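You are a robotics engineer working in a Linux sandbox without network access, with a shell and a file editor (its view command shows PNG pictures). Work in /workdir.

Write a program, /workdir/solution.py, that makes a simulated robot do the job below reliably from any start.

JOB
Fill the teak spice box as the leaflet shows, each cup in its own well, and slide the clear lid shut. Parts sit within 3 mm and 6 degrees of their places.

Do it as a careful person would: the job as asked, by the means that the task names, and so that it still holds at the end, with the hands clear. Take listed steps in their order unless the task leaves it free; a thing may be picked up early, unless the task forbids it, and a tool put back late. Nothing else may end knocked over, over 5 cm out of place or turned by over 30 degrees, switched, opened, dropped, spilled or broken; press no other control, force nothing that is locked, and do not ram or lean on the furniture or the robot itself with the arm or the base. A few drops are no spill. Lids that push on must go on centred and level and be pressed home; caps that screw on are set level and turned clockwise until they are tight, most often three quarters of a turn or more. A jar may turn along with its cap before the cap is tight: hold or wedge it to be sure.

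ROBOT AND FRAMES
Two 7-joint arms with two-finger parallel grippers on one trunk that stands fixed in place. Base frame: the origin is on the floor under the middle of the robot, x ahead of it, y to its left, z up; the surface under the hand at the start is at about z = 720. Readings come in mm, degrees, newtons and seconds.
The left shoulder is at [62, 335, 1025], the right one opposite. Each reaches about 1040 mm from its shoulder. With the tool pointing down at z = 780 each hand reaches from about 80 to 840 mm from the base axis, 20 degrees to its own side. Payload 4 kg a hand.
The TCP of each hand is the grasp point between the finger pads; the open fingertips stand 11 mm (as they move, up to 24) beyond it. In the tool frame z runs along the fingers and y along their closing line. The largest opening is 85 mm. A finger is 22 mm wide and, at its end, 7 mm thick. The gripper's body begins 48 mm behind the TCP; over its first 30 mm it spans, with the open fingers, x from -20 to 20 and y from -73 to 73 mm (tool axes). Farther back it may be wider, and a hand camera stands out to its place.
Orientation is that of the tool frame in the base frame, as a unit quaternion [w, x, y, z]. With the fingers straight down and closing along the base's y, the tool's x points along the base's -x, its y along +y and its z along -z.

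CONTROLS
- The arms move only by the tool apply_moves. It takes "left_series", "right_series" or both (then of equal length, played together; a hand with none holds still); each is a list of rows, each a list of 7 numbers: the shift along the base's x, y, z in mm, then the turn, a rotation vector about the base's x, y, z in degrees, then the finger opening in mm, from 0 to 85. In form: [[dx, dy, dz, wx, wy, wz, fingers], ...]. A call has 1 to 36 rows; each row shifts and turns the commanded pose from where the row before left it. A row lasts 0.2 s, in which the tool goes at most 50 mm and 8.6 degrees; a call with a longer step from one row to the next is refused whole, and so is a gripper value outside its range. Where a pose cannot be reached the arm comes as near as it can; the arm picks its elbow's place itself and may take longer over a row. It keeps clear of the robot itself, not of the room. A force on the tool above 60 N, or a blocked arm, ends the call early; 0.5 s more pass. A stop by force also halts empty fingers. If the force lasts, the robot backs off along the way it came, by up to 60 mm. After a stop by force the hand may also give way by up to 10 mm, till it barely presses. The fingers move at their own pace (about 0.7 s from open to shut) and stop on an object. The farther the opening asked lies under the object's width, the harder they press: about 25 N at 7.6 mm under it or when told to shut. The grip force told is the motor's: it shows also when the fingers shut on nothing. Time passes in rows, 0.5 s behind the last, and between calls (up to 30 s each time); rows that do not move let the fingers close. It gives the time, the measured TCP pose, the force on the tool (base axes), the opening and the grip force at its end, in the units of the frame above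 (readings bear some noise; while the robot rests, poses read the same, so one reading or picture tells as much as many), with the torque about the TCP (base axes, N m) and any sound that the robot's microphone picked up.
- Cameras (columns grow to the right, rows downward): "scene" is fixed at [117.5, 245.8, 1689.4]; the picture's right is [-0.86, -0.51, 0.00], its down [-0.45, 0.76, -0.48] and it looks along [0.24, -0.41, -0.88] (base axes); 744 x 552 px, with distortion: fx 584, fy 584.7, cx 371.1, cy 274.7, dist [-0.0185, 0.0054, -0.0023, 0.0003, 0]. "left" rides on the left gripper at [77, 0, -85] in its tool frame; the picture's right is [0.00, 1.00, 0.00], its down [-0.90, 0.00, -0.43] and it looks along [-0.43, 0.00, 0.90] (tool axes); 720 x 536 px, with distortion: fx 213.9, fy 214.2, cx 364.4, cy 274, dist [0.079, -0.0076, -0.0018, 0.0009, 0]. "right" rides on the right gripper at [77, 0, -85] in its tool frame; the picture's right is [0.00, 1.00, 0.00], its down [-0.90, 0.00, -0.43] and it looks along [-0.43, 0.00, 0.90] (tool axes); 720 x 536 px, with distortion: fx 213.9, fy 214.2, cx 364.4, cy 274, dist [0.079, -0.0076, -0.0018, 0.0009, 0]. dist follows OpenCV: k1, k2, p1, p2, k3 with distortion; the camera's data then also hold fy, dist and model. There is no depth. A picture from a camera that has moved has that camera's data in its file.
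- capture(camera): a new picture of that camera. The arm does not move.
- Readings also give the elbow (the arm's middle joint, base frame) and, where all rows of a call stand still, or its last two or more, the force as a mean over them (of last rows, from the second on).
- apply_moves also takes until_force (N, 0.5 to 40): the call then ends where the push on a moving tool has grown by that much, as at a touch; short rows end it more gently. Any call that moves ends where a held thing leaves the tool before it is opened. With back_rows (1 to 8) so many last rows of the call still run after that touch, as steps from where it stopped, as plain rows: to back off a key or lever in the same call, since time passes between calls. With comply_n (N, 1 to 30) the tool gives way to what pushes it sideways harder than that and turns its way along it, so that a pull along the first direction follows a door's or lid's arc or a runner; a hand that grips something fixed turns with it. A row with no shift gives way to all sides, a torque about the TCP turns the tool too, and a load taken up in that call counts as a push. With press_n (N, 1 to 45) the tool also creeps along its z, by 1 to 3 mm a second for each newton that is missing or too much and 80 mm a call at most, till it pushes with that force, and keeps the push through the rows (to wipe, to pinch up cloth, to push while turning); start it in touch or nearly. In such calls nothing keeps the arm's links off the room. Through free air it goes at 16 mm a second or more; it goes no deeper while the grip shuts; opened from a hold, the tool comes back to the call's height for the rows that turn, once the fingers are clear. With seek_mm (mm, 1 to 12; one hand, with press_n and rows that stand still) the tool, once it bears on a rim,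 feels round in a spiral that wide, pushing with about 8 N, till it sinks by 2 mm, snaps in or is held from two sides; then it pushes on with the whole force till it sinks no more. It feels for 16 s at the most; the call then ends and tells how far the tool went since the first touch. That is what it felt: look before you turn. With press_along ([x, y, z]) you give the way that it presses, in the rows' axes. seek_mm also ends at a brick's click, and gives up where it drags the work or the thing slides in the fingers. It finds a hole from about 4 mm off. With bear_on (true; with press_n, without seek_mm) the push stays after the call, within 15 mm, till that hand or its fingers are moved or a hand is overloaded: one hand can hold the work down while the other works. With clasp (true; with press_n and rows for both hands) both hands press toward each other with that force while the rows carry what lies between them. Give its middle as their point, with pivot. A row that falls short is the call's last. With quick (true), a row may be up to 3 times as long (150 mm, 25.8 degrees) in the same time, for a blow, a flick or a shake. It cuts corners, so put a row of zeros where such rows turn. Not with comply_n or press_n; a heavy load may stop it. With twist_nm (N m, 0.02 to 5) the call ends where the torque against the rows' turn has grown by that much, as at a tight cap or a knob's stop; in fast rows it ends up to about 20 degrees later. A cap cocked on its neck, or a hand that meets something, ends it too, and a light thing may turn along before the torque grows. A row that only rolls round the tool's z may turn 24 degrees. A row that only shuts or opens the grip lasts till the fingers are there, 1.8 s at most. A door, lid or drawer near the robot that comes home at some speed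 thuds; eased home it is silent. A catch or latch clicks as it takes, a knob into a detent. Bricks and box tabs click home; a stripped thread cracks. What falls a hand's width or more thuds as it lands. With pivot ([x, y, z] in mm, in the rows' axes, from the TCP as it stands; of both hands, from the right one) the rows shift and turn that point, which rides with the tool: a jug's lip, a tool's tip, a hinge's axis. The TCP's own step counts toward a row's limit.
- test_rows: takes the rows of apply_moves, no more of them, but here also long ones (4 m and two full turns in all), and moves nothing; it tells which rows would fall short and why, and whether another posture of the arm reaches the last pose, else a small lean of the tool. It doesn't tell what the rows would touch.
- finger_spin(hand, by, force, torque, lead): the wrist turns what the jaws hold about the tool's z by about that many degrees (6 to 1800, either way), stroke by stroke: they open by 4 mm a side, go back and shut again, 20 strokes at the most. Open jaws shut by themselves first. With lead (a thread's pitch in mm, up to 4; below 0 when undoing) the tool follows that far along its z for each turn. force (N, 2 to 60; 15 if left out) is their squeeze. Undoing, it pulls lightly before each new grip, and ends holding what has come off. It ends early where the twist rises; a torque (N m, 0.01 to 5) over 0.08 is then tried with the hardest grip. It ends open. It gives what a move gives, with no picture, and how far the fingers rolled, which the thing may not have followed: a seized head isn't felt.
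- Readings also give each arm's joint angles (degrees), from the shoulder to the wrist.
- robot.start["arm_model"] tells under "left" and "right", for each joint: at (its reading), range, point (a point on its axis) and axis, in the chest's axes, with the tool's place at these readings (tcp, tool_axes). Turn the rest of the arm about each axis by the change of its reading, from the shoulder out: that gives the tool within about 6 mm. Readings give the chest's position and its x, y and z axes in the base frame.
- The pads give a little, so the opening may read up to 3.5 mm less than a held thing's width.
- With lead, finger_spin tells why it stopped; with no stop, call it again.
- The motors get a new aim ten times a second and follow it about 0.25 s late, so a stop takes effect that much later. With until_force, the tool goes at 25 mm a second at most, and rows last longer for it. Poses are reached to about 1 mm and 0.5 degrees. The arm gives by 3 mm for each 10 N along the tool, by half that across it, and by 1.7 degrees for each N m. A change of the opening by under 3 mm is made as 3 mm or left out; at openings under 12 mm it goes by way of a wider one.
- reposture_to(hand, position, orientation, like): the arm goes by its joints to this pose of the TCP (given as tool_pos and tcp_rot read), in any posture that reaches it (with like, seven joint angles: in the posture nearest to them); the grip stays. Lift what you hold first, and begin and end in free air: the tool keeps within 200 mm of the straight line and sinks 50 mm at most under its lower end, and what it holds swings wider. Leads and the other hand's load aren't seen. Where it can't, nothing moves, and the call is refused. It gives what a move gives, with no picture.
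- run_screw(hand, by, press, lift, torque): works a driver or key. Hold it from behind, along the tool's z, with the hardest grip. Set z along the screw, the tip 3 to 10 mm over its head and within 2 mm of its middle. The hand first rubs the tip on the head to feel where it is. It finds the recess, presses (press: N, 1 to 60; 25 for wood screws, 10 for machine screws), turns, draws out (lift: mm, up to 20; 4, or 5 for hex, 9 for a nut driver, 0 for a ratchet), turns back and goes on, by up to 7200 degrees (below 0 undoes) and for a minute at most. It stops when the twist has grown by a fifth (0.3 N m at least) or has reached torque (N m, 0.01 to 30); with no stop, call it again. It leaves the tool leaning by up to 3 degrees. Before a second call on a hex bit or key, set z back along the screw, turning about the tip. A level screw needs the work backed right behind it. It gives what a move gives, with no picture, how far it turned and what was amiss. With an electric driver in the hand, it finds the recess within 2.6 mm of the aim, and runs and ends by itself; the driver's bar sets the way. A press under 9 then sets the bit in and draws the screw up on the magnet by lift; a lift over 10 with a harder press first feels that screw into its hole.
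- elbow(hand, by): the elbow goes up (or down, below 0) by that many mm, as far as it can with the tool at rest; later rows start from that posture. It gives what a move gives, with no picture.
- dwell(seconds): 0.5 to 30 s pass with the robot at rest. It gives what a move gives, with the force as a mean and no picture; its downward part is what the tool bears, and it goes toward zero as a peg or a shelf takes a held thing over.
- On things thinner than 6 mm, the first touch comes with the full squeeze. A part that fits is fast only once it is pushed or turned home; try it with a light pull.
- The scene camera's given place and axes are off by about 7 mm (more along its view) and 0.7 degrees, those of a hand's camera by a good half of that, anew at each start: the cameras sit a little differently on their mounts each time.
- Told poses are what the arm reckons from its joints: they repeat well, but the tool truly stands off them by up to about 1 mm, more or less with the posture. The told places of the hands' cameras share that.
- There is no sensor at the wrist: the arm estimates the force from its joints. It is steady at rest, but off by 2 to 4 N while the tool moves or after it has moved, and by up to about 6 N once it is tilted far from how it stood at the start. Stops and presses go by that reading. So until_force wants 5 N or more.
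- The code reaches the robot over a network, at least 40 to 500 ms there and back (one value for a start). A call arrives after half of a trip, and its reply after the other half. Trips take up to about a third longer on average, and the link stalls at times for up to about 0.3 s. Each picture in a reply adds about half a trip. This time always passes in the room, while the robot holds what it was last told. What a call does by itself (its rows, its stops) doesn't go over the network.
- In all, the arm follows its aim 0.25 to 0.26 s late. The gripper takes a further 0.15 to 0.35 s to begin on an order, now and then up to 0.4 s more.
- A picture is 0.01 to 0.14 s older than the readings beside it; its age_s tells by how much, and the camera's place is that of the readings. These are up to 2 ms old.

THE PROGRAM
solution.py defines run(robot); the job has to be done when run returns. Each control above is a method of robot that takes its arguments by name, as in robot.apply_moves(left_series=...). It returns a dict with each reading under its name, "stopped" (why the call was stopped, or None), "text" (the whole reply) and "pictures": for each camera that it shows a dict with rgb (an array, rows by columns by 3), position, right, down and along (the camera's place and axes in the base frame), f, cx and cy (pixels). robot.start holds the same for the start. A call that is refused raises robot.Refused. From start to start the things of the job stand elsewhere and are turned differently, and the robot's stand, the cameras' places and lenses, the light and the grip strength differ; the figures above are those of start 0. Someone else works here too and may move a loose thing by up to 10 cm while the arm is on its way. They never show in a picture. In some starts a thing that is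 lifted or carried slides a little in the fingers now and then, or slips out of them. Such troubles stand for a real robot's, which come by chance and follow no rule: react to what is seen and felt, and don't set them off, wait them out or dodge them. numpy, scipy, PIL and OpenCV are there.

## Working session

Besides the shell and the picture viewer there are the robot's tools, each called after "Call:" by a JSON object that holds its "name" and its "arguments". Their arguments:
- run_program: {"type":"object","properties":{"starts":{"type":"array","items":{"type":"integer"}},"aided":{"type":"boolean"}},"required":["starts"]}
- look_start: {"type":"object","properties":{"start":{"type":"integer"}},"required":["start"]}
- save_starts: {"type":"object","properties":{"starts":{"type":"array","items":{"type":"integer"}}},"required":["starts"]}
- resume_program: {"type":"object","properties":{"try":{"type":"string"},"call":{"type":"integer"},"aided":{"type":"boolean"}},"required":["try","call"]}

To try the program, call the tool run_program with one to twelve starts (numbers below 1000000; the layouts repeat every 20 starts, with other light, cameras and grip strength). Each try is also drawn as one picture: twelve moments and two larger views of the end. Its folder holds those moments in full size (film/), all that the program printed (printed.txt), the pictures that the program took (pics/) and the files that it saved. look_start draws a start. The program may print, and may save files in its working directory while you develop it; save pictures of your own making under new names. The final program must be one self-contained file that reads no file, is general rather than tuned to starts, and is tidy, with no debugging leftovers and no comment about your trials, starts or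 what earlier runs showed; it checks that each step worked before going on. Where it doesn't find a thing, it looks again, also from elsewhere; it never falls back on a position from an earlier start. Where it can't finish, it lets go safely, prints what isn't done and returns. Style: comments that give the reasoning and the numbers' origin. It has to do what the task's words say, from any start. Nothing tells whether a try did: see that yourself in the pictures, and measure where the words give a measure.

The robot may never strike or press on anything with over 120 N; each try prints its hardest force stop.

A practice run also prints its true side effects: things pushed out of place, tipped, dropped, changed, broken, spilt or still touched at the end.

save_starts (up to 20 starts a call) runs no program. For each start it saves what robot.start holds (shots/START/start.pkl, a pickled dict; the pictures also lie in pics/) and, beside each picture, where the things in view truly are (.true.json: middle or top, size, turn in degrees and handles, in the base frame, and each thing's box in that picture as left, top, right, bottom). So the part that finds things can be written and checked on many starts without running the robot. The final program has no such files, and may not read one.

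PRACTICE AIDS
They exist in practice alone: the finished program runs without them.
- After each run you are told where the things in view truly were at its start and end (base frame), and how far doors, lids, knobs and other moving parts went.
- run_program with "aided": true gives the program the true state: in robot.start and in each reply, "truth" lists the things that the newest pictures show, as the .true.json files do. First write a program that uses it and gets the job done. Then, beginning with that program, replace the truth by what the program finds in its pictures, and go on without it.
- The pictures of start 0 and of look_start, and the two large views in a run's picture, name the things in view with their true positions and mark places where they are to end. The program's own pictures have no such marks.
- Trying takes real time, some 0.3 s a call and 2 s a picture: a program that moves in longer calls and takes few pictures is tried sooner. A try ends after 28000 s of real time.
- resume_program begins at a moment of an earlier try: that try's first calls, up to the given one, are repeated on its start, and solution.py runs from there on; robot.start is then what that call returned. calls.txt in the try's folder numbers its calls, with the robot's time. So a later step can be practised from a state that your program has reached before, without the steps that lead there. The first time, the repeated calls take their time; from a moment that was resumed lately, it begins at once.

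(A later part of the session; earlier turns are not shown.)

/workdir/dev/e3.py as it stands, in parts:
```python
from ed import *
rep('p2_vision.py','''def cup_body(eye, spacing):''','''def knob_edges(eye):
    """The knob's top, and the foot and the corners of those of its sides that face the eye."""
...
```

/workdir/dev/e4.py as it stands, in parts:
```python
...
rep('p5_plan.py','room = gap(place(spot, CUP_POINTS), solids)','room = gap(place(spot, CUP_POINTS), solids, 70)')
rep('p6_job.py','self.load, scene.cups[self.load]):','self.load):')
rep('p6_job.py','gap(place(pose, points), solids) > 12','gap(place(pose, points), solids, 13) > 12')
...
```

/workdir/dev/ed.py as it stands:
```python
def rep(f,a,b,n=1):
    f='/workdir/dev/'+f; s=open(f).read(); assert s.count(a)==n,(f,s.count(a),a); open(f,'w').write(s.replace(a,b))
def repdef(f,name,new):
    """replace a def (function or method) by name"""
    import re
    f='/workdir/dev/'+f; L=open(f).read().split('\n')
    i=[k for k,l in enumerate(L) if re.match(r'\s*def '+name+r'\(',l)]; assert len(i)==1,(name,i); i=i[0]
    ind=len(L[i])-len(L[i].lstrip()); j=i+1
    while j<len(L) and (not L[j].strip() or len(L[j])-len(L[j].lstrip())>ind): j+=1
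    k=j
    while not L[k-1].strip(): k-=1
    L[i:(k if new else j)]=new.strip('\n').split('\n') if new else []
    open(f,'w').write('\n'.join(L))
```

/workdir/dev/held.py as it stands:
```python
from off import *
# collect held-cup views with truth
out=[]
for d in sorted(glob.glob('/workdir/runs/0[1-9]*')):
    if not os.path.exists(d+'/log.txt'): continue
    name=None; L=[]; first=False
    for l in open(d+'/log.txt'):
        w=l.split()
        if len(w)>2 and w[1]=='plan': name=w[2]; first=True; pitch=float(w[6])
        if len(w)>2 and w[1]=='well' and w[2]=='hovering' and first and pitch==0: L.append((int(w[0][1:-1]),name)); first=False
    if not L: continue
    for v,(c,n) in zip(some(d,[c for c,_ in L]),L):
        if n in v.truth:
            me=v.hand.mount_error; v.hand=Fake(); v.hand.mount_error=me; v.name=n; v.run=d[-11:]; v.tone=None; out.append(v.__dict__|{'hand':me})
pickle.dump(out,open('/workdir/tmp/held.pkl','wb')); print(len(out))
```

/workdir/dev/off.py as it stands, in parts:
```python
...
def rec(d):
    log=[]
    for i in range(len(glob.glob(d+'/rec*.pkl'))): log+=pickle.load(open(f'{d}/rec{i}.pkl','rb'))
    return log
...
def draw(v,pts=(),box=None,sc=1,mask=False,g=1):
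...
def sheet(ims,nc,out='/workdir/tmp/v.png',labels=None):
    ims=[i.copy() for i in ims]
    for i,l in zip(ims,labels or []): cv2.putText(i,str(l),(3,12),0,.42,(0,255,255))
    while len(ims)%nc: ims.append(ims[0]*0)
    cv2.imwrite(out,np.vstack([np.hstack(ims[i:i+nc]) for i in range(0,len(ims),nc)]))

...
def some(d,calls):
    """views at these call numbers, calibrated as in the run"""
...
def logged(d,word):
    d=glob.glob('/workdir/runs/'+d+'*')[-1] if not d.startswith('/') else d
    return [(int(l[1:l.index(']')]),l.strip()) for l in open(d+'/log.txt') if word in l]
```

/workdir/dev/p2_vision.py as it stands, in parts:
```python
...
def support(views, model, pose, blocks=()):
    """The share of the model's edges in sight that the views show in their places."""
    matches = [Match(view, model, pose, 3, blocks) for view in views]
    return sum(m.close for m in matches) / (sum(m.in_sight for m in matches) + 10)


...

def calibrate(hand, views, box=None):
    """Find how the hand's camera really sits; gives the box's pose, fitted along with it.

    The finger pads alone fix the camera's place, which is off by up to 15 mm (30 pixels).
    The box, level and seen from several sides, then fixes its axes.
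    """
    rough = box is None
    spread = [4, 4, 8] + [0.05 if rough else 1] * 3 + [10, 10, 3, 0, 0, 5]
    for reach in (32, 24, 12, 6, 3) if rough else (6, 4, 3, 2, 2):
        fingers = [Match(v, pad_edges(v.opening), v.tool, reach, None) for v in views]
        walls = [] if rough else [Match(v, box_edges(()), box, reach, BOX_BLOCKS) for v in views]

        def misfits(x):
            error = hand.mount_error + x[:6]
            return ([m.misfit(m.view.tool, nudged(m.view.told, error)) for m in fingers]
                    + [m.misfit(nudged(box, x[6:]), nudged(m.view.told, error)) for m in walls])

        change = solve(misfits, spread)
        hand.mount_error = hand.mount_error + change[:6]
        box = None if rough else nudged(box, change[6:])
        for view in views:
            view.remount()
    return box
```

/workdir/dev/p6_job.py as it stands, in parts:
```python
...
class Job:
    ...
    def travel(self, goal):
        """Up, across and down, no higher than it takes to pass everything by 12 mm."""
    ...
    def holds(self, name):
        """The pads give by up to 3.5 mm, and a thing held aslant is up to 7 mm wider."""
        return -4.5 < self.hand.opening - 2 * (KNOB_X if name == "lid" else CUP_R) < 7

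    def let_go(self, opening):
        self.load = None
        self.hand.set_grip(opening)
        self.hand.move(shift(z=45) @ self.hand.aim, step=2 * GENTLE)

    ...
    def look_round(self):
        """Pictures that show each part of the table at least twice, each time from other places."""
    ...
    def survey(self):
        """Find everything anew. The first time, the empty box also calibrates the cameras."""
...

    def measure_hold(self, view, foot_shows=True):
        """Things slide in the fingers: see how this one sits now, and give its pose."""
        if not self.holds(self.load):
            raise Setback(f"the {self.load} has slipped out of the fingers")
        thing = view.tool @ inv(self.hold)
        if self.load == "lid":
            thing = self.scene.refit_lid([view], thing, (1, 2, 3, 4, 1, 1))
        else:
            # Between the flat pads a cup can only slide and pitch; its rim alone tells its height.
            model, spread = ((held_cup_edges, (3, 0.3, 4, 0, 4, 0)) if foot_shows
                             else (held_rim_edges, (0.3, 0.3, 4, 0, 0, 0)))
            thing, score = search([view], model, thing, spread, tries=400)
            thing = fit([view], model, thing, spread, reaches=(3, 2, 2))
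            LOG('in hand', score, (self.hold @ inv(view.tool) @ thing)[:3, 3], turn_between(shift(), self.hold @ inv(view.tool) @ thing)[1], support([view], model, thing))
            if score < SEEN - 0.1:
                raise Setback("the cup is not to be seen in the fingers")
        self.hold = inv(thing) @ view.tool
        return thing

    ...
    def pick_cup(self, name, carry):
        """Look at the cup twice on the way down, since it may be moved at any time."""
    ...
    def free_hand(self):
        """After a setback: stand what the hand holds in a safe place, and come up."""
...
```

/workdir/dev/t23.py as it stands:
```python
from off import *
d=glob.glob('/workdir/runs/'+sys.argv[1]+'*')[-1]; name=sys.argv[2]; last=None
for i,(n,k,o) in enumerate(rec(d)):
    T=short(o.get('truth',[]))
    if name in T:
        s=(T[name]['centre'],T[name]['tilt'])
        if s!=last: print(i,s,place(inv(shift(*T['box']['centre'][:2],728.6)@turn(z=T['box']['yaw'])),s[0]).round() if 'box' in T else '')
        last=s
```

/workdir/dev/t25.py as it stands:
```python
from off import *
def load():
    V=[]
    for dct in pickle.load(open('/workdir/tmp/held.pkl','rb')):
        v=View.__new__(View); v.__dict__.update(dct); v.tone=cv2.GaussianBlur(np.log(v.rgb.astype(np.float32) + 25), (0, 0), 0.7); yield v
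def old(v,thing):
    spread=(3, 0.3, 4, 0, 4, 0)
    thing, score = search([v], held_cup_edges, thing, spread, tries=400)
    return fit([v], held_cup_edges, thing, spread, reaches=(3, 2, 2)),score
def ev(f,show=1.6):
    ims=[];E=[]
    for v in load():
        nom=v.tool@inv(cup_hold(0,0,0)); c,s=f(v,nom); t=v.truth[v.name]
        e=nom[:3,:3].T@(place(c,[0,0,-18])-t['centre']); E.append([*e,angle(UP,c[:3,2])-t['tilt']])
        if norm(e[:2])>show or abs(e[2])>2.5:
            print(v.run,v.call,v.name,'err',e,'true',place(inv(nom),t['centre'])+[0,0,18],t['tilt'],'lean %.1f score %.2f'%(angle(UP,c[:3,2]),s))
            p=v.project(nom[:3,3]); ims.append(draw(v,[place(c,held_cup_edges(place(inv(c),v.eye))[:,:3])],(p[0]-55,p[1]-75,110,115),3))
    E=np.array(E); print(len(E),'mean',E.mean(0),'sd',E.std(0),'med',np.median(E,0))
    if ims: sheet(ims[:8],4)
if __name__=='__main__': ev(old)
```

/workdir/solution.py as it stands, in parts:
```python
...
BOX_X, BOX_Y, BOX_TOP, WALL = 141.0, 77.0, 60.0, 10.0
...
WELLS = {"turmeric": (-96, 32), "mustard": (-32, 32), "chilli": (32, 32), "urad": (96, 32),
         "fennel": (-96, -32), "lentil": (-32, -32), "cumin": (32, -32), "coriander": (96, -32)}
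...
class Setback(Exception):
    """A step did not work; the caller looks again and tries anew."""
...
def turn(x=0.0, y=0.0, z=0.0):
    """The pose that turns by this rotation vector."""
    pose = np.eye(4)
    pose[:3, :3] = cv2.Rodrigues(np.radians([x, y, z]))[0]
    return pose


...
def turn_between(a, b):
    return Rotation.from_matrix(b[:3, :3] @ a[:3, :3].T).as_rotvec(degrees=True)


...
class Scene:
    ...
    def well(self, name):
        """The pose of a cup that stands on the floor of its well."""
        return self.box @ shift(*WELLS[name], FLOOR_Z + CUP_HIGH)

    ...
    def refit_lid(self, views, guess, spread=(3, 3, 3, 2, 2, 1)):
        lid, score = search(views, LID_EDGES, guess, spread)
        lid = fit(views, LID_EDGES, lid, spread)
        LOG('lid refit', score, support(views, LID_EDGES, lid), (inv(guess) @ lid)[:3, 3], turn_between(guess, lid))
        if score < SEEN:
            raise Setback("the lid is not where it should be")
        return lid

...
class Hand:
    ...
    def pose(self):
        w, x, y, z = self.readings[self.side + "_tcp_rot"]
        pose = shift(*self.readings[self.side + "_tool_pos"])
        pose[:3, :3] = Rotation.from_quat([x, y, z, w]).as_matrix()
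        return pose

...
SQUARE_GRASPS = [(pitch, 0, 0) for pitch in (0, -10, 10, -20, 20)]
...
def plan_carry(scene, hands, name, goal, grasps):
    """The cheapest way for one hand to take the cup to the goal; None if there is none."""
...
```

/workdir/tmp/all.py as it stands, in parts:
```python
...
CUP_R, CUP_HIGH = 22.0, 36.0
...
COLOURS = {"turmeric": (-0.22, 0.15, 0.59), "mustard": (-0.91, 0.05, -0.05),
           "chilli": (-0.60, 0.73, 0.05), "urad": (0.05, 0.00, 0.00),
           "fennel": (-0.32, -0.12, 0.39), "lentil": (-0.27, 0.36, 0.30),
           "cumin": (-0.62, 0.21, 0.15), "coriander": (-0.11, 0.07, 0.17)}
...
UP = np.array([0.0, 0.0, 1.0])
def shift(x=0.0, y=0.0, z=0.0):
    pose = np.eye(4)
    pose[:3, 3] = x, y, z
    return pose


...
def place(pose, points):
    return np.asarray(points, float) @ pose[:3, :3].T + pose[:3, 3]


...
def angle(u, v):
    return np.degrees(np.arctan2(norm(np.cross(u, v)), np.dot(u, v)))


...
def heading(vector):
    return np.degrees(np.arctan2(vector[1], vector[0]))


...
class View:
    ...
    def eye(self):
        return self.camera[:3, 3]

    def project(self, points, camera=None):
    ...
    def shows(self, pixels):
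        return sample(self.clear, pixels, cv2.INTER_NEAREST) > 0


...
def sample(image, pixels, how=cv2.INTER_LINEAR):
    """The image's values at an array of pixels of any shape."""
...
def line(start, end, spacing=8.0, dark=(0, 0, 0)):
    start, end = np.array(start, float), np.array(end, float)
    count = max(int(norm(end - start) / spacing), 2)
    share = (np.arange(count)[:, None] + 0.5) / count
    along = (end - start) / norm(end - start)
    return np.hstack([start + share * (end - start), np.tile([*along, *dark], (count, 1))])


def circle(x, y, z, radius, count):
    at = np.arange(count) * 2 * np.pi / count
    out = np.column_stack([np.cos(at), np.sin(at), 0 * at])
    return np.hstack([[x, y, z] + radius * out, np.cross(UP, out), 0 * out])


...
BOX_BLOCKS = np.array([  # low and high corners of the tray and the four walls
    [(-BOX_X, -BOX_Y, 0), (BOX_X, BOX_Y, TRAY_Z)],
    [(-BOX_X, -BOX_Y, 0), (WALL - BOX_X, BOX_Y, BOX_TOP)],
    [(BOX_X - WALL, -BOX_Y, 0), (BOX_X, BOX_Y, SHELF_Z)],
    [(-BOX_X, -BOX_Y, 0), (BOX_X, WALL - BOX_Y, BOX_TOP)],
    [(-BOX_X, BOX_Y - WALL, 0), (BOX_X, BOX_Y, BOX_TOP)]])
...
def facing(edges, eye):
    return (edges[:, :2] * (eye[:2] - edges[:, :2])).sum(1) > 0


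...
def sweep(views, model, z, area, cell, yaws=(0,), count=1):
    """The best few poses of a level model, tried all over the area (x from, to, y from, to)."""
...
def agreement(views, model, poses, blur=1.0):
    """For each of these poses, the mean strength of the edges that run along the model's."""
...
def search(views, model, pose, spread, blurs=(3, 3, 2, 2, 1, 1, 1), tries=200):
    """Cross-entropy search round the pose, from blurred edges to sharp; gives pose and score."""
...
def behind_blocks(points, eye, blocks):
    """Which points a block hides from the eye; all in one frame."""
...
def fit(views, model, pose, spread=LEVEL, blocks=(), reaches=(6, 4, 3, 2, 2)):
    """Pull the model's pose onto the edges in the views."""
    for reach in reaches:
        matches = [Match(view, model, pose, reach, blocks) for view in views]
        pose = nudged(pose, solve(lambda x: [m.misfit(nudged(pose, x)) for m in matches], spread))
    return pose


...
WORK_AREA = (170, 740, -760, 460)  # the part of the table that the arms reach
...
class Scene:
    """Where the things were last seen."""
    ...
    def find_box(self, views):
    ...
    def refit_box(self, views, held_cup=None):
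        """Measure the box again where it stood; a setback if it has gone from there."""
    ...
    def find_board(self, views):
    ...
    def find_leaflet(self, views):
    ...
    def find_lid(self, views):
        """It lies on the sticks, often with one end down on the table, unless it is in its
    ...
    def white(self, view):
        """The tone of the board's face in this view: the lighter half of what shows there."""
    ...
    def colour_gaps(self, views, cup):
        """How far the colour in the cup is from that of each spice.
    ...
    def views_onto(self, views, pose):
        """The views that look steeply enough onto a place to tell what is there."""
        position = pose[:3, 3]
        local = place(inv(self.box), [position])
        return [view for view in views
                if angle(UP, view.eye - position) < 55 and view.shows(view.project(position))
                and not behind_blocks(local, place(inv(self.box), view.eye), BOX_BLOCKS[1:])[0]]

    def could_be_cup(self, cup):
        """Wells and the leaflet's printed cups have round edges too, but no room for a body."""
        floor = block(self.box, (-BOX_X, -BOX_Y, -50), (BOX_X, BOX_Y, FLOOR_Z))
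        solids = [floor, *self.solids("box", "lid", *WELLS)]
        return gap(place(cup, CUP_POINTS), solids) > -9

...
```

```bash
cd /workdir/dev; sed -i "s/ and first and pitch==0: L.append((int(w\[0\]\[1:-1\]),name)); first=False/: L.append((int(w[0][1:-1]),(name,pitch)))/; s/for v,(c,n) in zip/for v,(c,(n,p)) in zip/; s/v.name=n;/v.name=n; v.pitch=p;/" held.py; python3 held.py; sed -i 's/nom=v.tool@inv(cup_hold(0,0,0));/nom=max((v.tool@inv(cup_hold(k*v.pitch,0,0)) for k in(1,-1)),key=lambda c:c[2,2]);/; s/abs(e\[2\])>2.5/abs(e[2])>3/' t25.py; cat > t26.py <<'E'
from t25 import *
def new(v,thing):
    slid=np.array([thing@shift(z=z) for z in np.arange(-16,6,.5)])
    sc=agreement([v],held_rim_edges,slid,2)
    thing=slid[sc.argmax()]
    spread=(1.5,0.3,1.5,0,3,0)
    thing, score = search([v], held_cup_edges, thing, spread,(2,1,1,1))
    return fit([v], held_cup_edges, thing, spread, reaches=(3, 2, 2)),score
def new2(v,thing):
    slid=np.array([thing@shift(z=z) for z in np.arange(-16,6,.5)])
    sc=agreement([v],held_rim_edges,slid,2)
    thing=slid[sc.argmax()]
    spread=(.7,0.3,1,0,1.5,0)
    thing=fit([v], held_cup_edges, thing, spread, reaches=(4,3, 2, 2))
    return thing,agreement([v],held_cup_edges,thing[None])[0]
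ev(old); ev(new); ev(new2)
E
python3 t26.py
```

```text
60
010_start46 117 turmeric err [ 1.78 -0.44 -5.57] true [-0.31  0.29 -0.6 ] 2 lean 1.4 score 0.47
010_start46 255 urad err [ 2.61 -0.19 -5.88] true [ 1.28 -0.06  0.27] 5 lean 1.7 score 0.44
010_start46 263 urad err [ 1.45 -0.52 -5.39] true [ 1.6   0.39 -0.26] 6 lean 5.4 score 0.47
010_start58 36 turmeric err [ 1.32  0.48 -4.96] true [ 0.13 -0.34  0.8 ] 0 lean 2.5 score 0.51
011_start58 91 urad err [  2.69   0.88 -12.15] true [-0.53 -0.25 -0.39] 3 lean 5.4 score 0.45
011_start58 140 urad err [ 2.8  -0.19 -4.61] true [ 1.35  0.32 -1.36] 2 lean 3.4 score 0.47
60 mean [ 0.11 -0.01 -1.66  0.61] sd [0.87 0.39 1.88 1.16] med [-0.18  0.03 -1.21  0.77]
011_start58 91 urad err [ 0.71  0.46 -5.01] true [-0.53 -0.25 -0.39] 3 lean 4.2 score 0.43
60 mean [-0.12 -0.01 -1.16  0.46] sd [0.53 0.37 0.84 0.85] med [-0.21  0.03 -1.16  0.68]
010_start46 263 urad err [-2.12 -0.28  2.67] true [ 1.6   0.39 -0.26] 6 lean 7.5 score 0.47
60 mean [-0.18 -0.   -1.01  0.57] sd [0.56 0.36 0.82 0.8 ] med [-0.22  0.04 -1.08  0.75]
```

```bash
cd /workdir/dev; cat > e5.py <<'E'
from ed import *
rep('p2_vision.py','''def calibrate(''','''def fit_held_cup(view, cup, foot_shows):
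    """Between the flat pads a cup can only slide and pitch; mostly it slides along its axis.

    The rim alone tells that. The foot tells the rest, but a well below it looks much the same,
    so a fit far from where the cup should be has to be clearly the better one.
    """
    slid = np.array([cup @ shift(z=z) for z in np.arange(-16, 8, 0.5)])
    cup = slid[agreement([view], held_rim_edges, slid, 2).argmax()]
    if not foot_shows:
        return cup
    guesses = cup, search([view], held_cup_edges, cup, (2.5, 0.3, 2, 0, 6, 0))[0]
    near, far = (fit([view], held_cup_edges, guess, (0.7, 0.3, 1, 0, 1.5, 0), reaches=(4, 3, 2, 2))
                 for guess in guesses)
    gain = support([view], held_cup_edges, far) - support([view], held_cup_edges, near)
    return far if gain > 0.1 else near


def calibrate(''')
repdef('p6_job.py','measure_hold','''
    def measure_hold(self, view, foot_shows=True):
        """Things slide in the fingers: see how this one sits now, and give its pose."""
        if not self.holds(self.load):
            raise Setback(f"the {self.load} has slipped out of the fingers")
        thing = view.tool @ inv(self.hold)
        if self.load == "lid":
            thing = self.scene.refit_lid([view], thing, (0.3, 2, 3, 4, 0.3, 0.3))
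        else:
            thing = fit_held_cup(view, thing, foot_shows)
            LOG('in hand', (self.hold @ inv(view.tool) @ thing)[:3, 3], turn_between(shift(), self.hold @ inv(view.tool) @ thing)[1], support([view], held_cup_edges, thing))
        self.hold = inv(thing) @ view.tool
        return thing
''')
E
python3 e5.py; python3 -c "
from t25 import *
ev(lambda v,c:(fit_held_cup(v,c,True),0))
ev(lambda v,c:(fit_held_cup(v,c@shift(2,0,-9)@turn(y=10)@shift(z=9),True),0),3)
" | tail -12
cat > rec.py <<'E'

def LOG(*a):
    def f(x):
        if isinstance(x, (float, np.floating)): return f'{x:.2f}'
        if isinstance(x, np.ndarray): return np.array2string(x, precision=1, suppress_small=True)
        if isinstance(x, (list, tuple)): return '(' + ' '.join(f(y) for y in x) + ')'
        return str(x)
    _LOGF.write(f'[{len(_R[0].log)-1 if _R else 0}] ' + ' '.join(f(x) for x in a) + '\n'); _LOGF.flush()
_R = []


_run = run
_J = []
_init = Job.__init__
def _i(s, r): _init(s, r); _J[:] = [s]
Job.__init__ = _i
class _Rec:
    def __init__(s, r):
        s.r = r; s.start = r.start; s.Refused = r.Refused; s.log = [('start', {}, s.pack(r.start))]
    def pack(s, out):
        out = dict(out)
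        if out.get('pictures'):
            out['pictures'] = {c: {**p, 'rgb': cv2.imencode('.png', p['rgb'])[1]} for c, p in out['pictures'].items()}
        return out
    def __getattr__(s, name):
        def f(**k):
            out = getattr(s.r, name)(**k); s.log.append((name, k, s.pack(out))); return out
        return f
def run(robot):
    import pickle
    global _LOGF
    _LOGF = open('log.txt', 'w')
    r = _Rec(robot); _R[:] = [r]
    try: _run(r)
    finally:
        for i in range(0, len(r.log), 100): pickle.dump(r.log[i:i+100], open(f'rec{i//100}.pkl', 'wb'))
E
cat > mk.sh <<'E'
#!/bin/bash
cd /workdir/dev; cat p[0-9]_*.py rec.py "$@" > ../solution.py; python3 -m py_compile ../solution.py && wc -l ../solution.py
E
cat > x_drop.py <<'E'

def _run(robot):
    """experiment: let every cup fall somewhere near or over the box, then survey twice"""
    job = Job(robot); job.survey(); sc = job.scene
    rng = np.random.default_rng(int(abs(sc.box[0, 3]) * 100))
    for name in list(WELLS)[:6]:
        try:
            carry = plan_carry(sc, job.hands, name, sc.well(name), SQUARE_GRASPS)
            job.pick_cup(name, carry)
            x, y = WELLS[name]
            goal = sc.box @ shift(x * 1.2 + rng.uniform(-10, 10), np.sign(y) * (72 + rng.choice([-1, 1]) * rng.uniform(7, 20)), BOX_TOP + 36 + 16) @ carry.spin @ job.hold
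            job.travel(goal)
            job.let_go(70); del sc.cups[name]
        except Setback as s:
            print(s); job.free_hand(); del sc.cups[name]
    job.surveys = 0
    LOG('final'); job.look_round()
E
./mk.sh x_drop.py
```

```text
010_start46 263 urad err [-2.12 -0.28  2.67] true [ 1.6   0.39 -0.26] 6 lean 7.5 score 0.00
60 mean [-0.18 -0.   -1.01  0.57] sd [0.56 0.36 0.82 0.8 ] med [-0.22  0.04 -1.08  0.75]
010_start46 31 turmeric err [ 1.55  0.42 -3.48] true [-0.53 -0.3  -6.2 ] 0 lean 5.8 score 0.00
010_start46 101 turmeric err [ 1.73 -0.5  -3.27] true [-0.1   0.72 -0.1 ] 0 lean 7.2 score 0.00
010_start46 255 urad err [ 2.64 -0.19 -5.91] true [ 1.28 -0.06  0.27] 5 lean 1.8 score 0.00
010_start46 263 urad err [ 1.39 -0.47 -5.29] true [ 1.6   0.39 -0.26] 6 lean 5.4 score 0.00
011_start58 91 urad err [-0.08  0.49 -8.3 ] true [-0.53 -0.25 -0.39] 3 lean 8.5 score 0.00
011_start58 140 urad err [ 2.09 -0.21 -3.08] true [ 1.35  0.32 -1.36] 2 lean 9.2 score 0.00
60 mean [ 0.38 -0.01 -1.58  3.23] sd [0.88 0.38 1.42 3.49] med [ 0.22  0.03 -1.29  1.56]
1586 ../solution.py
```

Call:
{"name": "run_program", "arguments": {"starts": [22,25,27], "aided": true}}

```text
start 22: the program ran to its end; ended at 296 s after 130 calls; force stops 0; side effects: none; picture: runs/012_start22/film.png
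truly, at the start (base frame, mm): teak spice box middle [474.0, -170.0, 759.0], turned -85.0 degrees; turmeric cup middle [318.0, -146.0, 738.0], turned 134.0 degrees; mustard cup middle [475.0, 184.0, 747.0], turned -79.0 degrees; chilli cup middle [462.0, 92.0, 747.0], turned 153.0 degrees; urad cup middle [623.0, -107.0, 738.0], turned -19.0 degrees; fennel cup middle [310.0, 201.0, 742.0], turned -32.0 degrees; lentil cup middle [344.0, -63.0, 744.0], turned -84.0 degrees; cumin cup middle [572.0, 118.0, 744.0], turned 49.0 degrees; coriander cup middle [388.0, 61.0, 747.0], turned 178.0 degrees; clear sliding lid middle [584.0, -499.0, 747.0], turned -110.0 degrees; spice box board middle [477.0, -205.0, 728.0], turned -85.0 degrees; spice box leaflet middle [809.0, -161.0, 853.0], turned -86.0 degrees
truly, at the end (base frame, mm): teak spice box middle [474.0, -170.0, 759.0], turned -85.0 degrees; turmeric cup middle [634.0, -63.0, 738.0], turned 22.0 degrees; mustard cup middle [695.0, -160.0, 742.0], turned 4.0 degrees; chilli cup middle [516.0, -171.0, 771.0], turned 18.0 degrees; urad cup middle [627.0, -107.0, 738.0], turned -17.0 degrees; fennel cup middle [502.0, -73.0, 759.0], turned 94.0 degrees; lentil cup middle [442.0, -142.0, 759.0], turned -85.0 degrees; cumin cup middle [573.0, 118.0, 744.0], turned 49.0 degrees; coriander cup middle [388.0, 61.0, 747.0], turned 178.0 degrees; clear sliding lid middle [584.0, -499.0, 747.0], turned -110.0 degrees; spice box board middle [477.0, -205.0, 728.0], turned -85.0 degrees
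a finger met something on its way down

start 25: the program ran to its end; ended at 242 s after 131 calls; force stops 0; side effects: none; picture: runs/012_start25/film.png
truly, at the start (base frame, mm): teak spice box middle [449.0, -90.0, 759.0], turned -89.0 degrees; turmeric cup middle [285.0, 95.0, 738.0], turned 23.0 degrees; mustard cup middle [439.0, 187.0, 747.0], turned 18.0 degrees; chilli cup middle [283.0, 202.0, 738.0], turned 49.0 degrees; urad cup middle [570.0, -103.0, 744.0], turned 8.0 degrees; fennel cup middle [371.0, 256.0, 747.0], turned -89.0 degrees; lentil cup middle [272.0, -77.0, 738.0], turned -171.0 degrees; cumin cup middle [516.0, 183.0, 747.0], turned -89.0 degrees; coriander cup middle [443.0, 257.0, 747.0], turned -89.0 degrees; clear sliding lid middle [380.0, -417.0, 747.0], turned 70.0 degrees; spice box board middle [449.0, -125.0, 728.0], turned -89.0 degrees; spice box leaflet middle [781.0, -264.0, 853.0], turned -96.0 degrees
truly, at the end (base frame, mm): teak spice box middle [449.0, -90.0, 759.0], turned -89.0 degrees; turmeric cup middle [622.0, 46.0, 738.0], turned 168.0 degrees; mustard cup middle [597.0, 10.0, 738.0], turned -41.0 degrees; chilli cup middle [478.0, -121.0, 759.0], turned 90.0 degrees; urad cup middle [480.0, -188.0, 759.0], turned 89.0 degrees; fennel cup middle [378.0, 196.0, 747.0], turned -102.0 degrees; lentil cup middle [417.0, -58.0, 759.0], turned -88.0 degrees; cumin cup middle [516.0, 183.0, 747.0], turned -89.0 degrees; coriander cup middle [443.0, 257.0, 747.0], turned -89.0 degrees; clear sliding lid middle [380.0, -417.0, 747.0], turned 70.0 degrees; small teal t-shirt middle [488.0, -907.0, 755.0], its own corners (two of the hem, then the upper outer ends) [[414.0, -905.0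, 722.0], [479.0, -900.0, 721.0], [544.0, -995.0, 721.0], [429.0, -824.0, 721.0]], the middle of its top edge [579.0, -925.0, 722.0], 21% lying open
the left hand did not arrive: stopped in row 8 (left hand): the held thing left the tool; the commanded pose is now the measured one

start 27: the program ran to its end; ended at 227 s after 123 calls; force stops 0; side effects: none; picture: runs/012_start27/film.png
truly, at the start (base frame, mm): teak spice box middle [436.0, -114.0, 759.0], turned -85.0 degrees; turmeric cup middle [290.0, -72.0, 738.0], turned 139.0 degrees; mustard cup middle [507.0, 249.0, 747.0], turned 42.0 degrees; chilli cup middle [328.0, 211.0, 747.0], turned 111.0 degrees; urad cup middle [553.0, 48.0, 742.0], turned -129.0 degrees; fennel cup middle [259.0, 134.0, 738.0], turned 119.0 degrees; lentil cup middle [419.0, 82.0, 747.0], turned -85.0 degrees; cumin cup middle [516.0, 140.0, 747.0], turned -167.0 degrees; coriander cup middle [366.0, 142.0, 747.0], turned 117.0 degrees; clear sliding lid middle [415.0, -407.0, 746.0], turned -149.0 degrees; spice box board middle [439.0, -149.0, 728.0], turned -85.0 degrees; spice box leaflet middle [744.0, -121.0, 853.0], turned -95.0 degrees
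truly, at the end (base frame, mm): teak spice box middle [436.0, -114.0, 759.0], turned -85.0 degrees; turmeric cup middle [617.0, 29.0, 742.0], turned -163.0 degrees; mustard cup middle [460.0, -79.0, 762.0], turned 139.0 degrees; chilli cup middle [622.0, -126.0, 738.0], turned 83.0 degrees; urad cup middle [475.0, -203.0, 763.0], turned -89.0 degrees; fennel cup middle [253.0, 43.0, 738.0], turned 123.0 degrees; lentil cup middle [403.0, -82.0, 759.0], turned -84.0 degrees; cumin cup middle [516.0, 140.0, 747.0], turned -167.0 degrees; coriander cup middle [366.0, 142.0, 747.0], turned 117.0 degrees; clear sliding lid middle [415.0, -407.0, 746.0], turned -149.0 degrees
the cup is not where it was
```

```bash
cd /workdir/dev; cat > t27.py <<'E'
from off import *
def final(d):
    d=glob.glob('/workdir/runs/'+d+'*')[-1]; a=logged(d,'final')[0][0]
    log=rec(d); caps=[i for i,(n,k,o) in enumerate(log) if n=='capture' and a<i]
    V=some(d,caps); T={}
    for v in V: T.update(v.truth)
    return V,T
if __name__=='__main__':
  ims=[];lab=[]
  for d in ('012_start22','012_start25','012_start27'):
    V,T=final(d)
    for n in list(WELLS)[:6]:
        p=np.array(T[n]['centre']); v=min((v for v in V if v.shows(v.project(p))),key=lambda v:angle(UP,v.eye-p))
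        c=v.project(p); ims.append(draw(v,[],(c[0]-35,c[1]-35,70,70),3)); lab.append(f"{d[-2:]} {n} {T[n]['tilt']}")
  sheet(ims,6,labels=lab)
E
python3 t27.py; python3 t23.py 012_start22 urad | head; python3 t23.py 012_start27 fennel;  grep -h "cup refit" ../runs/012_start22/log.txt | sed -n 7,8p
```

```text
0 ([623.0, -107.0, 738.0], 0) [-50. 154.   9.]
55 ([627.0, -107.0, 738.0], 0) [-49. 158.   9.]
0 ([259.0, 134.0, 738.0], 0) [-262. -155.    9.]
82 ([254.0, 57.0, 738.0], 0) [-186. -166.    9.]
83 ([254.0, 48.0, 738.0], 1) [-177. -167.    9.]
84 ([253.0, 43.0, 738.0], 0) [-172. -169.    9.]
[71] cup refit 0.58 [ 4.5 -0.2  2.6] 0.00
[73] cup refit 0.61 [ 4.  -0.   2.6] 0.00
```

View /workdir/tmp/v.png

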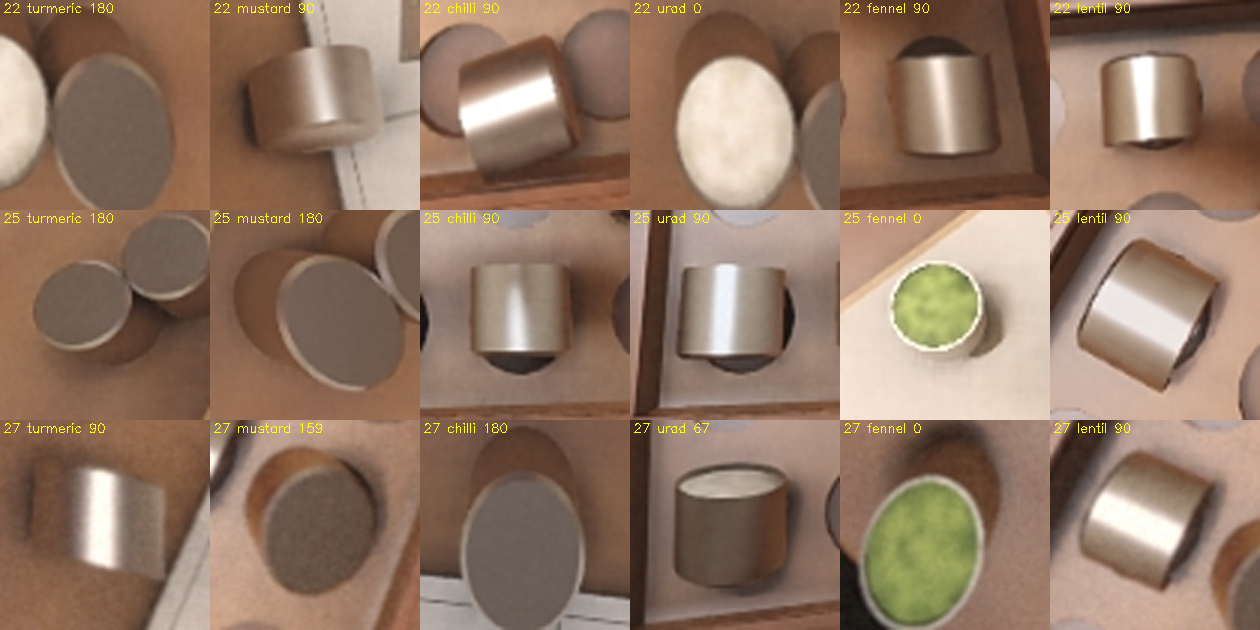

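```bash
cd /workdir/dev; cat > t28.py <<'E'
from t27 import *
import off
def scene(d):
    f=f'/workdir/tmp/sc_{d}.pkl'; V,T=final(d); s=Scene()
    if not os.path.exists(f):
        s.find_box(V); s.refit_box(V); s.find_board(V); s.find_leaflet(V); s.find_lid(V); pickle.dump(s.__dict__,open(f,'wb'))
    s.__dict__.update(pickle.load(open(f,'rb'))); return s,V,T
if __name__=='__main__':
  for d in ('012_start22','012_start25','012_start27'):
    s,V,T=scene(d)
    for n in WELLS:
        t=T[n]
        if t['tilt']>150 or t['tilt']<20 and n in('mustard','cumin'):
            cup=shift(*t['centre'])@shift(z=18)
            sp=place(cup,np.vstack([circle(0, 0, -1, r, 16)[:, :3] for r in (5, 10, 14)])); R=[]
            for v in s.views_onto(V,cup):
                w=s.white(v)
                if w is not None and v.shows(v.project(sp)).all():
                    a=sample(v.tone,v.project(sp)); r,g,b=np.median(a,0)-w; R.append([(r+g+b)/3,r-g,g-b,a.mean(1).std()])
            print(d,n,t['tilt'],np.median(R,0),np.array(R)[:,0],s.colour_gaps(V,cup).round(1))
    M=np.vstack([line((x,-13,20),(x,13,20),3) for x in(-17,17)]+[line((-15,y,4),(15,y,4),5) for y in(-22,22)])
    for z in (746,760,772):
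        t0=time.time(); G=sweep(V,M,z,WORK_AREA,2.5,np.arange(0,180,15),60)
        print(z,round(time.time()-t0,1),[(n,t['centre'][2],[(i,round(norm(g[:2,3]-t['centre'][:2]))) for i,g in enumerate(G) if norm(g[:2,3]-t['centre'][:2])<14]) for n,t in T.items() if n in WELLS and 50<t['tilt']<130])
E
python3 t28.py | grep -v "^\[0"
```

```text
012_start22 turmeric 180 [-0.59  0.07  0.02  0.01] [-0.49 -0.49 -0.68 -0.73] [5.  1.9 4.5 4.4 5.1 4.8 2.8 3.6]
746 0.6 [('mustard', 742.0, [(19, 10)]), ('chilli', 771.0, [(23, 11)]), ('fennel', 759.0, [(1, 3)]), ('lentil', 759.0, [(0, 1)])]
760 0.6 [('mustard', 742.0, [(42, 13)]), ('chilli', 771.0, [(5, 4)]), ('fennel', 759.0, [(1, 8)]), ('lentil', 759.0, [(0, 2)])]
772 0.6 [('mustard', 742.0, []), ('chilli', 771.0, [(5, 7)]), ('fennel', 759.0, [(2, 13)]), ('lentil', 759.0, [])]
012_start25 turmeric 180 [-0.7   0.11  0.07  0.01] [-0.58 -0.7  -0.7 ] [4.9 2.9 4.1 5.8 5.6 4.4 1.9 4. ]
012_start25 mustard 180 [-0.59  0.09  0.04  0.02] [-0.54 -0.59 -0.69 -0.62 -0.41] [4.8 2.5 4.3 4.8 5.2 4.5 2.4 3.4]
012_start25 cumin 0 [-0.56  0.22  0.17  0.05] [-0.78 -0.56 -0.54 -0.65 -0.56] [3.9 5.9 4.3 7.9 6.3 2.7 0.4 4. ]
746 0.5 [('chilli', 759.0, [(2, 2)]), ('urad', 759.0, [(1, 3)]), ('lentil', 759.0, [(0, 4)])]
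760 0.6 [('chilli', 759.0, [(1, 7)]), ('urad', 759.0, [(2, 4)]), ('lentil', 759.0, [(0, 6)])]
772 0.5 [('chilli', 759.0, []), ('urad', 759.0, [(1, 10)]), ('lentil', 759.0, [(0, 8)])]
012_start27 mustard 159 [-0.68  0.09  0.04  0.06] [-0.63 -0.59 -0.73 -0.62 -0.95 -0.74 -0.68] [4.9 2.6 4.3 5.3 5.2 4.6 2.2 3.8]
012_start27 chilli 180 [-0.42  0.04  0.    0.01] [-0.42 -0.39 -0.4  -0.55 -0.65] [5.  2.  4.8 3.2 4.9 4.9 3.4 3.2]
012_start27 cumin 0 [-0.64  0.2   0.14  0.05] [-0.73 -0.61 -0.6  -0.84 -0.64] [4.3 5.3 3.9 7.7 6.5 3.1 0.2 4.2]
746 0.5 [('turmeric', 742.0, [(2, 5)]), ('urad', 763.0, [(1, 8)]), ('lentil', 759.0, [(0, 7)])]
760 0.5 [('turmeric', 742.0, [(3, 13)]), ('urad', 763.0, [(2, 3)]), ('lentil', 759.0, [(0, 6), (1, 12)])]
772 0.5 [('turmeric', 742.0, []), ('urad', 763.0, [(2, 13)]), ('lentil', 759.0, [])]
```

```bash
cd /workdir/dev; cat > t29.py <<'E'
from t28 import *
M=np.vstack([line((x,-13,20),(x,13,20),3) for x in(-17,17)]+[line((-15,y,4),(15,y,4),5) for y in(-22,22)])
FL=shift(z=-36)@turn(y=180)
def tone(s,V,cup):
    sp=place(cup,np.vstack([circle(0, 0, -2.5, r, 16)[:, :3] for r in (5, 10, 14)])); sp=sp[sp[:,2]>cup[2,3]-4]; R=[]
    for v in V:
        w=s.white(v)
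        if w is not None and v.shows(v.project(sp)).all() and angle(cup[:3,2],v.eye-cup[:3,3])<68 and not behind_blocks(place(inv(s.box),[cup[:3,3]+5*UP]),place(inv(s.box),v.eye),BOX_BLOCKS[1:])[0]:
            a=sample(v.tone,v.project(sp)); r,g,b=np.median(a,0)-w; R.append([(r+g+b)/3,r-g,g-b])
    return (len(R),np.median(R,0)) if R else None
for d in ('012_start22','012_start25','012_start27'):
    s,V,T=scene(d); t0=time.time(); ends=[]
    for z in (744,764):
        for g in sweep(V,M,z,WORK_AREA,2.5,np.arange(0,180,15),30):
            near=s.views_onto(V,g@shift(z=20))
            if len(near)>1: ends.append(search(near,cup_edges,g@shift(18)@turn(y=90),(5,5,5,10,12,0)))
    print(d,time.time()-t0); seen=[]
    for c,sc in sorted(ends,key=lambda e:-e[1])[:16]:
        m=place(c,[0,0,-18]); n=min(WELLS,key=lambda n:norm(m-T[n]['centre']))
        if any(norm(m-q)<10 for q in seen): continue
        seen.append(m); ok=norm(m-T[n]['centre'])<8
        print(' %.2f'%sc,s.could_be_cup(c),n,m-T[n]['centre'],round(angle(UP,c[:3,2])),T[n]['tilt'],*([tone(s,V,c),tone(s,V,c@FL),COLOURS[n]] if ok else []))
E
python3 t29.py | grep -v "^\[0"
```

```text
012_start22 4.228477239608765
 0.51 False chilli [  61.83 -212.04  -29.09] 108 90
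 0.51 False mustard [  34.74 -184.61    2.25] 53 90
 0.43 True chilli [  56.78 -210.6   -13.23] 107 90
 0.39 True lentil [ 0.85 -3.05 -3.13] 78 90 (4, array([-0.51,  0.12,  0.1 ], dtype=float32)) None (-0.27, 0.36, 0.3)
 0.39 True urad [-2.36  2.87  1.95] 96 0 None (3, array([-0.78,  0.24,  0.15], dtype=float32)) (0.05, 0.0, 0.0)
 0.37 False fennel [ 2.32 -0.25 -3.79] 125 90 None (4, array([-0.43,  0.08,  0.06], dtype=float32)) (-0.32, -0.12, 0.39)
 0.36 False chilli [  75.68 -374.89  -33.63] 68 90
 0.35 False mustard [-7.49  1.12 -6.26] 49 90
 0.35 True chilli [  69.93 -368.86  -21.76] 70 90
 0.35 True cumin [-2.5  -2.37  2.32] 101 20 None (4, array([-0.44,  0.06,  0.08], dtype=float32)) (-0.62, 0.21, 0.15)
 0.35 True chilli [-3.36  2.85 -0.74] 92 90 None None (-0.6, 0.73, 0.05)
 0.35 False chilli [ -66.86 -103.18  -26.03] 126 90
 0.34 True chilli [  10.27 -374.02    5.72] 123 90
012_start25 4.600438594818115
 0.48 True urad [ 183.98 -217.07    3.02] 58 90
 0.46 False urad [ 232.84 -134.27   16.97] 125 90
 0.46 False urad [ 194.98 -243.6   -19.86] 60 90
 0.44 False urad [ 241.55 -102.18   21.55] 121 90
 0.41 True urad [ 181.57 -237.57    3.48] 62 90
 0.41 False urad [-105.51 -112.77  -26.91] 68 90
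 0.38 True chilli [ 0.62 -1.79 -2.46] 77 90 (3, array([-0.53,  0.13,  0.11], dtype=float32)) None (-0.6, 0.73, 0.05)
 0.38 True urad [ 1.   -1.7  -3.34] 84 90 (3, array([-0.57,  0.14,  0.12], dtype=float32)) (1, array([-0.95,  0.18,  0.09], dtype=float32)) (0.05, 0.0, 0.0)
 0.36 True urad [  51.93 -138.29    7.44] 79 90
 0.36 True lentil [1.45 4.32 5.98] 93 90 (1, array([-0.58,  0.2 ,  0.16], dtype=float32)) (2, array([-0.14,  0.03, -0.  ], dtype=float32)) (-0.27, 0.36, 0.3)
 0.36 False urad [ 236.23 -193.81    9.12] 98 90
 0.35 True fennel [ 0.31 -3.97  5.33] 105 0 None (4, array([-0.23, -0.01,  0.15], dtype=float32)) (-0.32, -0.12, 0.39)
 0.35 True cumin [ 0.01 -2.31  3.49] 101 0 None (3, array([-0.48,  0.09,  0.08], dtype=float32)) (-0.62, 0.21, 0.15)
 0.34 True lentil [-0.42 -1.08 -6.06] 96 90 (2, array([-0.71,  0.26,  0.24], dtype=float32)) (2, array([-0.56,  0.22,  0.17], dtype=float32)) (-0.27, 0.36, 0.3)
012_start27 4.357882976531982
 0.48 False chilli [  16.44 -120.74   14.42] 61 180
 0.47 False chilli [  43.77 -158.34   33.49] 66 180
 0.46 False chilli [  26.37 -120.58   -4.51] 62 180
 0.46 False chilli [ 56.72 -54.82  35.96] 120 180
 0.46 True urad [-1.44 -1.62 -4.  ] 111 67 None (1, array([0., 0., 0.], dtype=float32)) (0.05, 0.0, 0.0)
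 0.45 False chilli [  12.41 -152.62   16.28] 61 180
 0.45 False chilli [ 81.63 -42.92  19.83] 121 180
 0.43 True urad [ 61.51 -95.83  -4.72] 76 67
 0.42 False chilli [  16.08 -163.78    6.62] 64 180
 0.40 False chilli [  80.58 -109.49   -8.31] 81 180
 0.39 False chilli [  60.68 -135.09   13.33] 67 180
 0.38 True lentil [-1.25 -0.05 -5.24] 74 90 (4, array([-0.51,  0.09,  0.07], dtype=float32)) (1, array([-0.71,  0.24,  0.19], dtype=float32)) (-0.27, 0.36, 0.3)
 0.38 False urad [  78.   -224.09  -25.82] 76 67
 0.37 False lentil [-15.95  61.18 -27.65] 33 90
```

```bash
cd /workdir/dev; cat > t29.py <<'E'
from t28 import *
M=np.vstack([line((x,-13,20),(x,13,20),3) for x in(-17,17)]+[line((-15,y,4),(15,y,4),5) for y in(-22,22)])
FL=shift(z=-36)@turn(y=180)
def fallen_edges(eye):
    parts=[]
    at=np.radians(heading(eye)); 
    for z,r,shows in ((0,CUP_R-.3,eye[2]>40),(1-CUP_HIGH,CUP_R-1.3,eye[2]<-40-CUP_HIGH)):
        ring=circle(0,0,z,r,36)
        parts.append(ring[facing(ring,eye)|shows])
    for side in (-1, 1):
        a = at + side * np.arccos(min(CUP_R / norm(eye[:2]),1))
        x, y = CUP_R * np.cos(a), CUP_R * np.sin(a)
        parts.append(line((x, y, -1), (x, y, 3 - CUP_HIGH), 3.5))
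    return np.vstack(parts)
if __name__=='__main__':
  ims=[];lab=[]
  for d in ('012_start22','012_start25','012_start27'):
    s,V,T=scene(d); t0=time.time(); ends=[]
    dd=glob.glob('/workdir/runs/'+d)[0]; V0=some(d,[i for i,(n,k,o) in enumerate(rec(dd)) if n=='capture'][:10])
    for z in (744,764):
        for g in sweep(V,M,z,WORK_AREA,2.5,np.arange(0,180,15),30):
            near=s.views_onto(V,g@shift(z=20))
            if len(near)>1:
                c,sc=search(near,fallen_edges,g@shift(18)@turn(y=90),(5,5,5,8,5,0))
                ends.append((c,sc,agreement(s.views_onto(V0,g@shift(z=20)),fallen_edges,c[None])[0],near))
    print(d,time.time()-t0); seen=[]
    for c,sc,s0,near in sorted(ends,key=lambda e:-e[1]+max(e[2],0))[:14]:
        m=place(c,[0,0,-18]); n=min(WELLS,key=lambda n:norm(m-T[n]['centre']))
        if any(norm(m-q)<20 for q in seen): continue
        seen.append(m); ok=norm(m-T[n]['centre'])<20 and 50<T[n]['tilt']<130
        if ok or norm(m-T[n]['centre'])>30: print(' %.2f %.2f'%(sc,s0),s.could_be_cup(c),n,m-T[n]['centre'],round(angle(UP,c[:3,2])),T[n]['tilt'])
        if ok:
            for v in sorted(near,key=lambda v:angle(c[:3,2],v.eye-m))[::max(1,len(near)-1)]:
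                p=v.project(m); ims.append(draw(v,[place(c,fallen_edges(place(inv(c),v.eye))[:,:3])],(p[0]-35,p[1]-35,70,70),3)); lab.append(d[-2:]+n)
  sheet(ims,6,labels=lab)
E
python3 t29.py | grep -v "^\[0"
```

```text
012_start22 5.445183753967285
 0.28 -0.07 True mustard [-1.85  2.76 -4.21] 80 90
 0.40 0.14 True lentil [ 1.3  -1.39 -4.62] 77 90
 0.33 0.07 True chilli [-2.47  3.07 -1.67] 86 90
 0.34 0.08 True fennel [ 1.64 -2.18 -3.23] 98 90
 0.33 0.16 True lentil [ -2.08 -10.77  13.19] 79 90
 0.26 0.21 False lentil [ -9.07  45.77 -24.39] 72 90
 0.25 0.22 False lentil [ -0.54 -48.9  -12.85] 103 90
012_start25 5.5305495262146
 0.38 0.13 True urad [ 0.71 -1.76 -2.13] 86 90
 0.38 0.16 True chilli [ 0.94 -1.06 -3.4 ] 82 90
 0.38 0.17 True lentil [-0.8  -0.58 -5.04] 95 90
 0.23 0.10 True urad [37.87 -3.84  3.9 ] 99 90
 0.28 0.24 False lentil [ -7.47  45.75 -13.46] 70 90
012_start27 5.2520787715911865
 0.27 0.03 True turmeric [-4.74  0.    0.7 ] 93 90
 0.34 0.12 True urad [ 2.36  2.3  -8.2 ] 101 67
 0.38 0.21 True lentil [-3.44  2.82 -5.02] 96 90
 0.16 0.08 False urad [-43.31  28.24 -25.16] 80 67
 0.27 0.20 True lentil [  2.26 -32.03  18.27] 103 90
 0.15 0.12 False lentil [ 30.39 -35.95 -17.13] 102 90
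```

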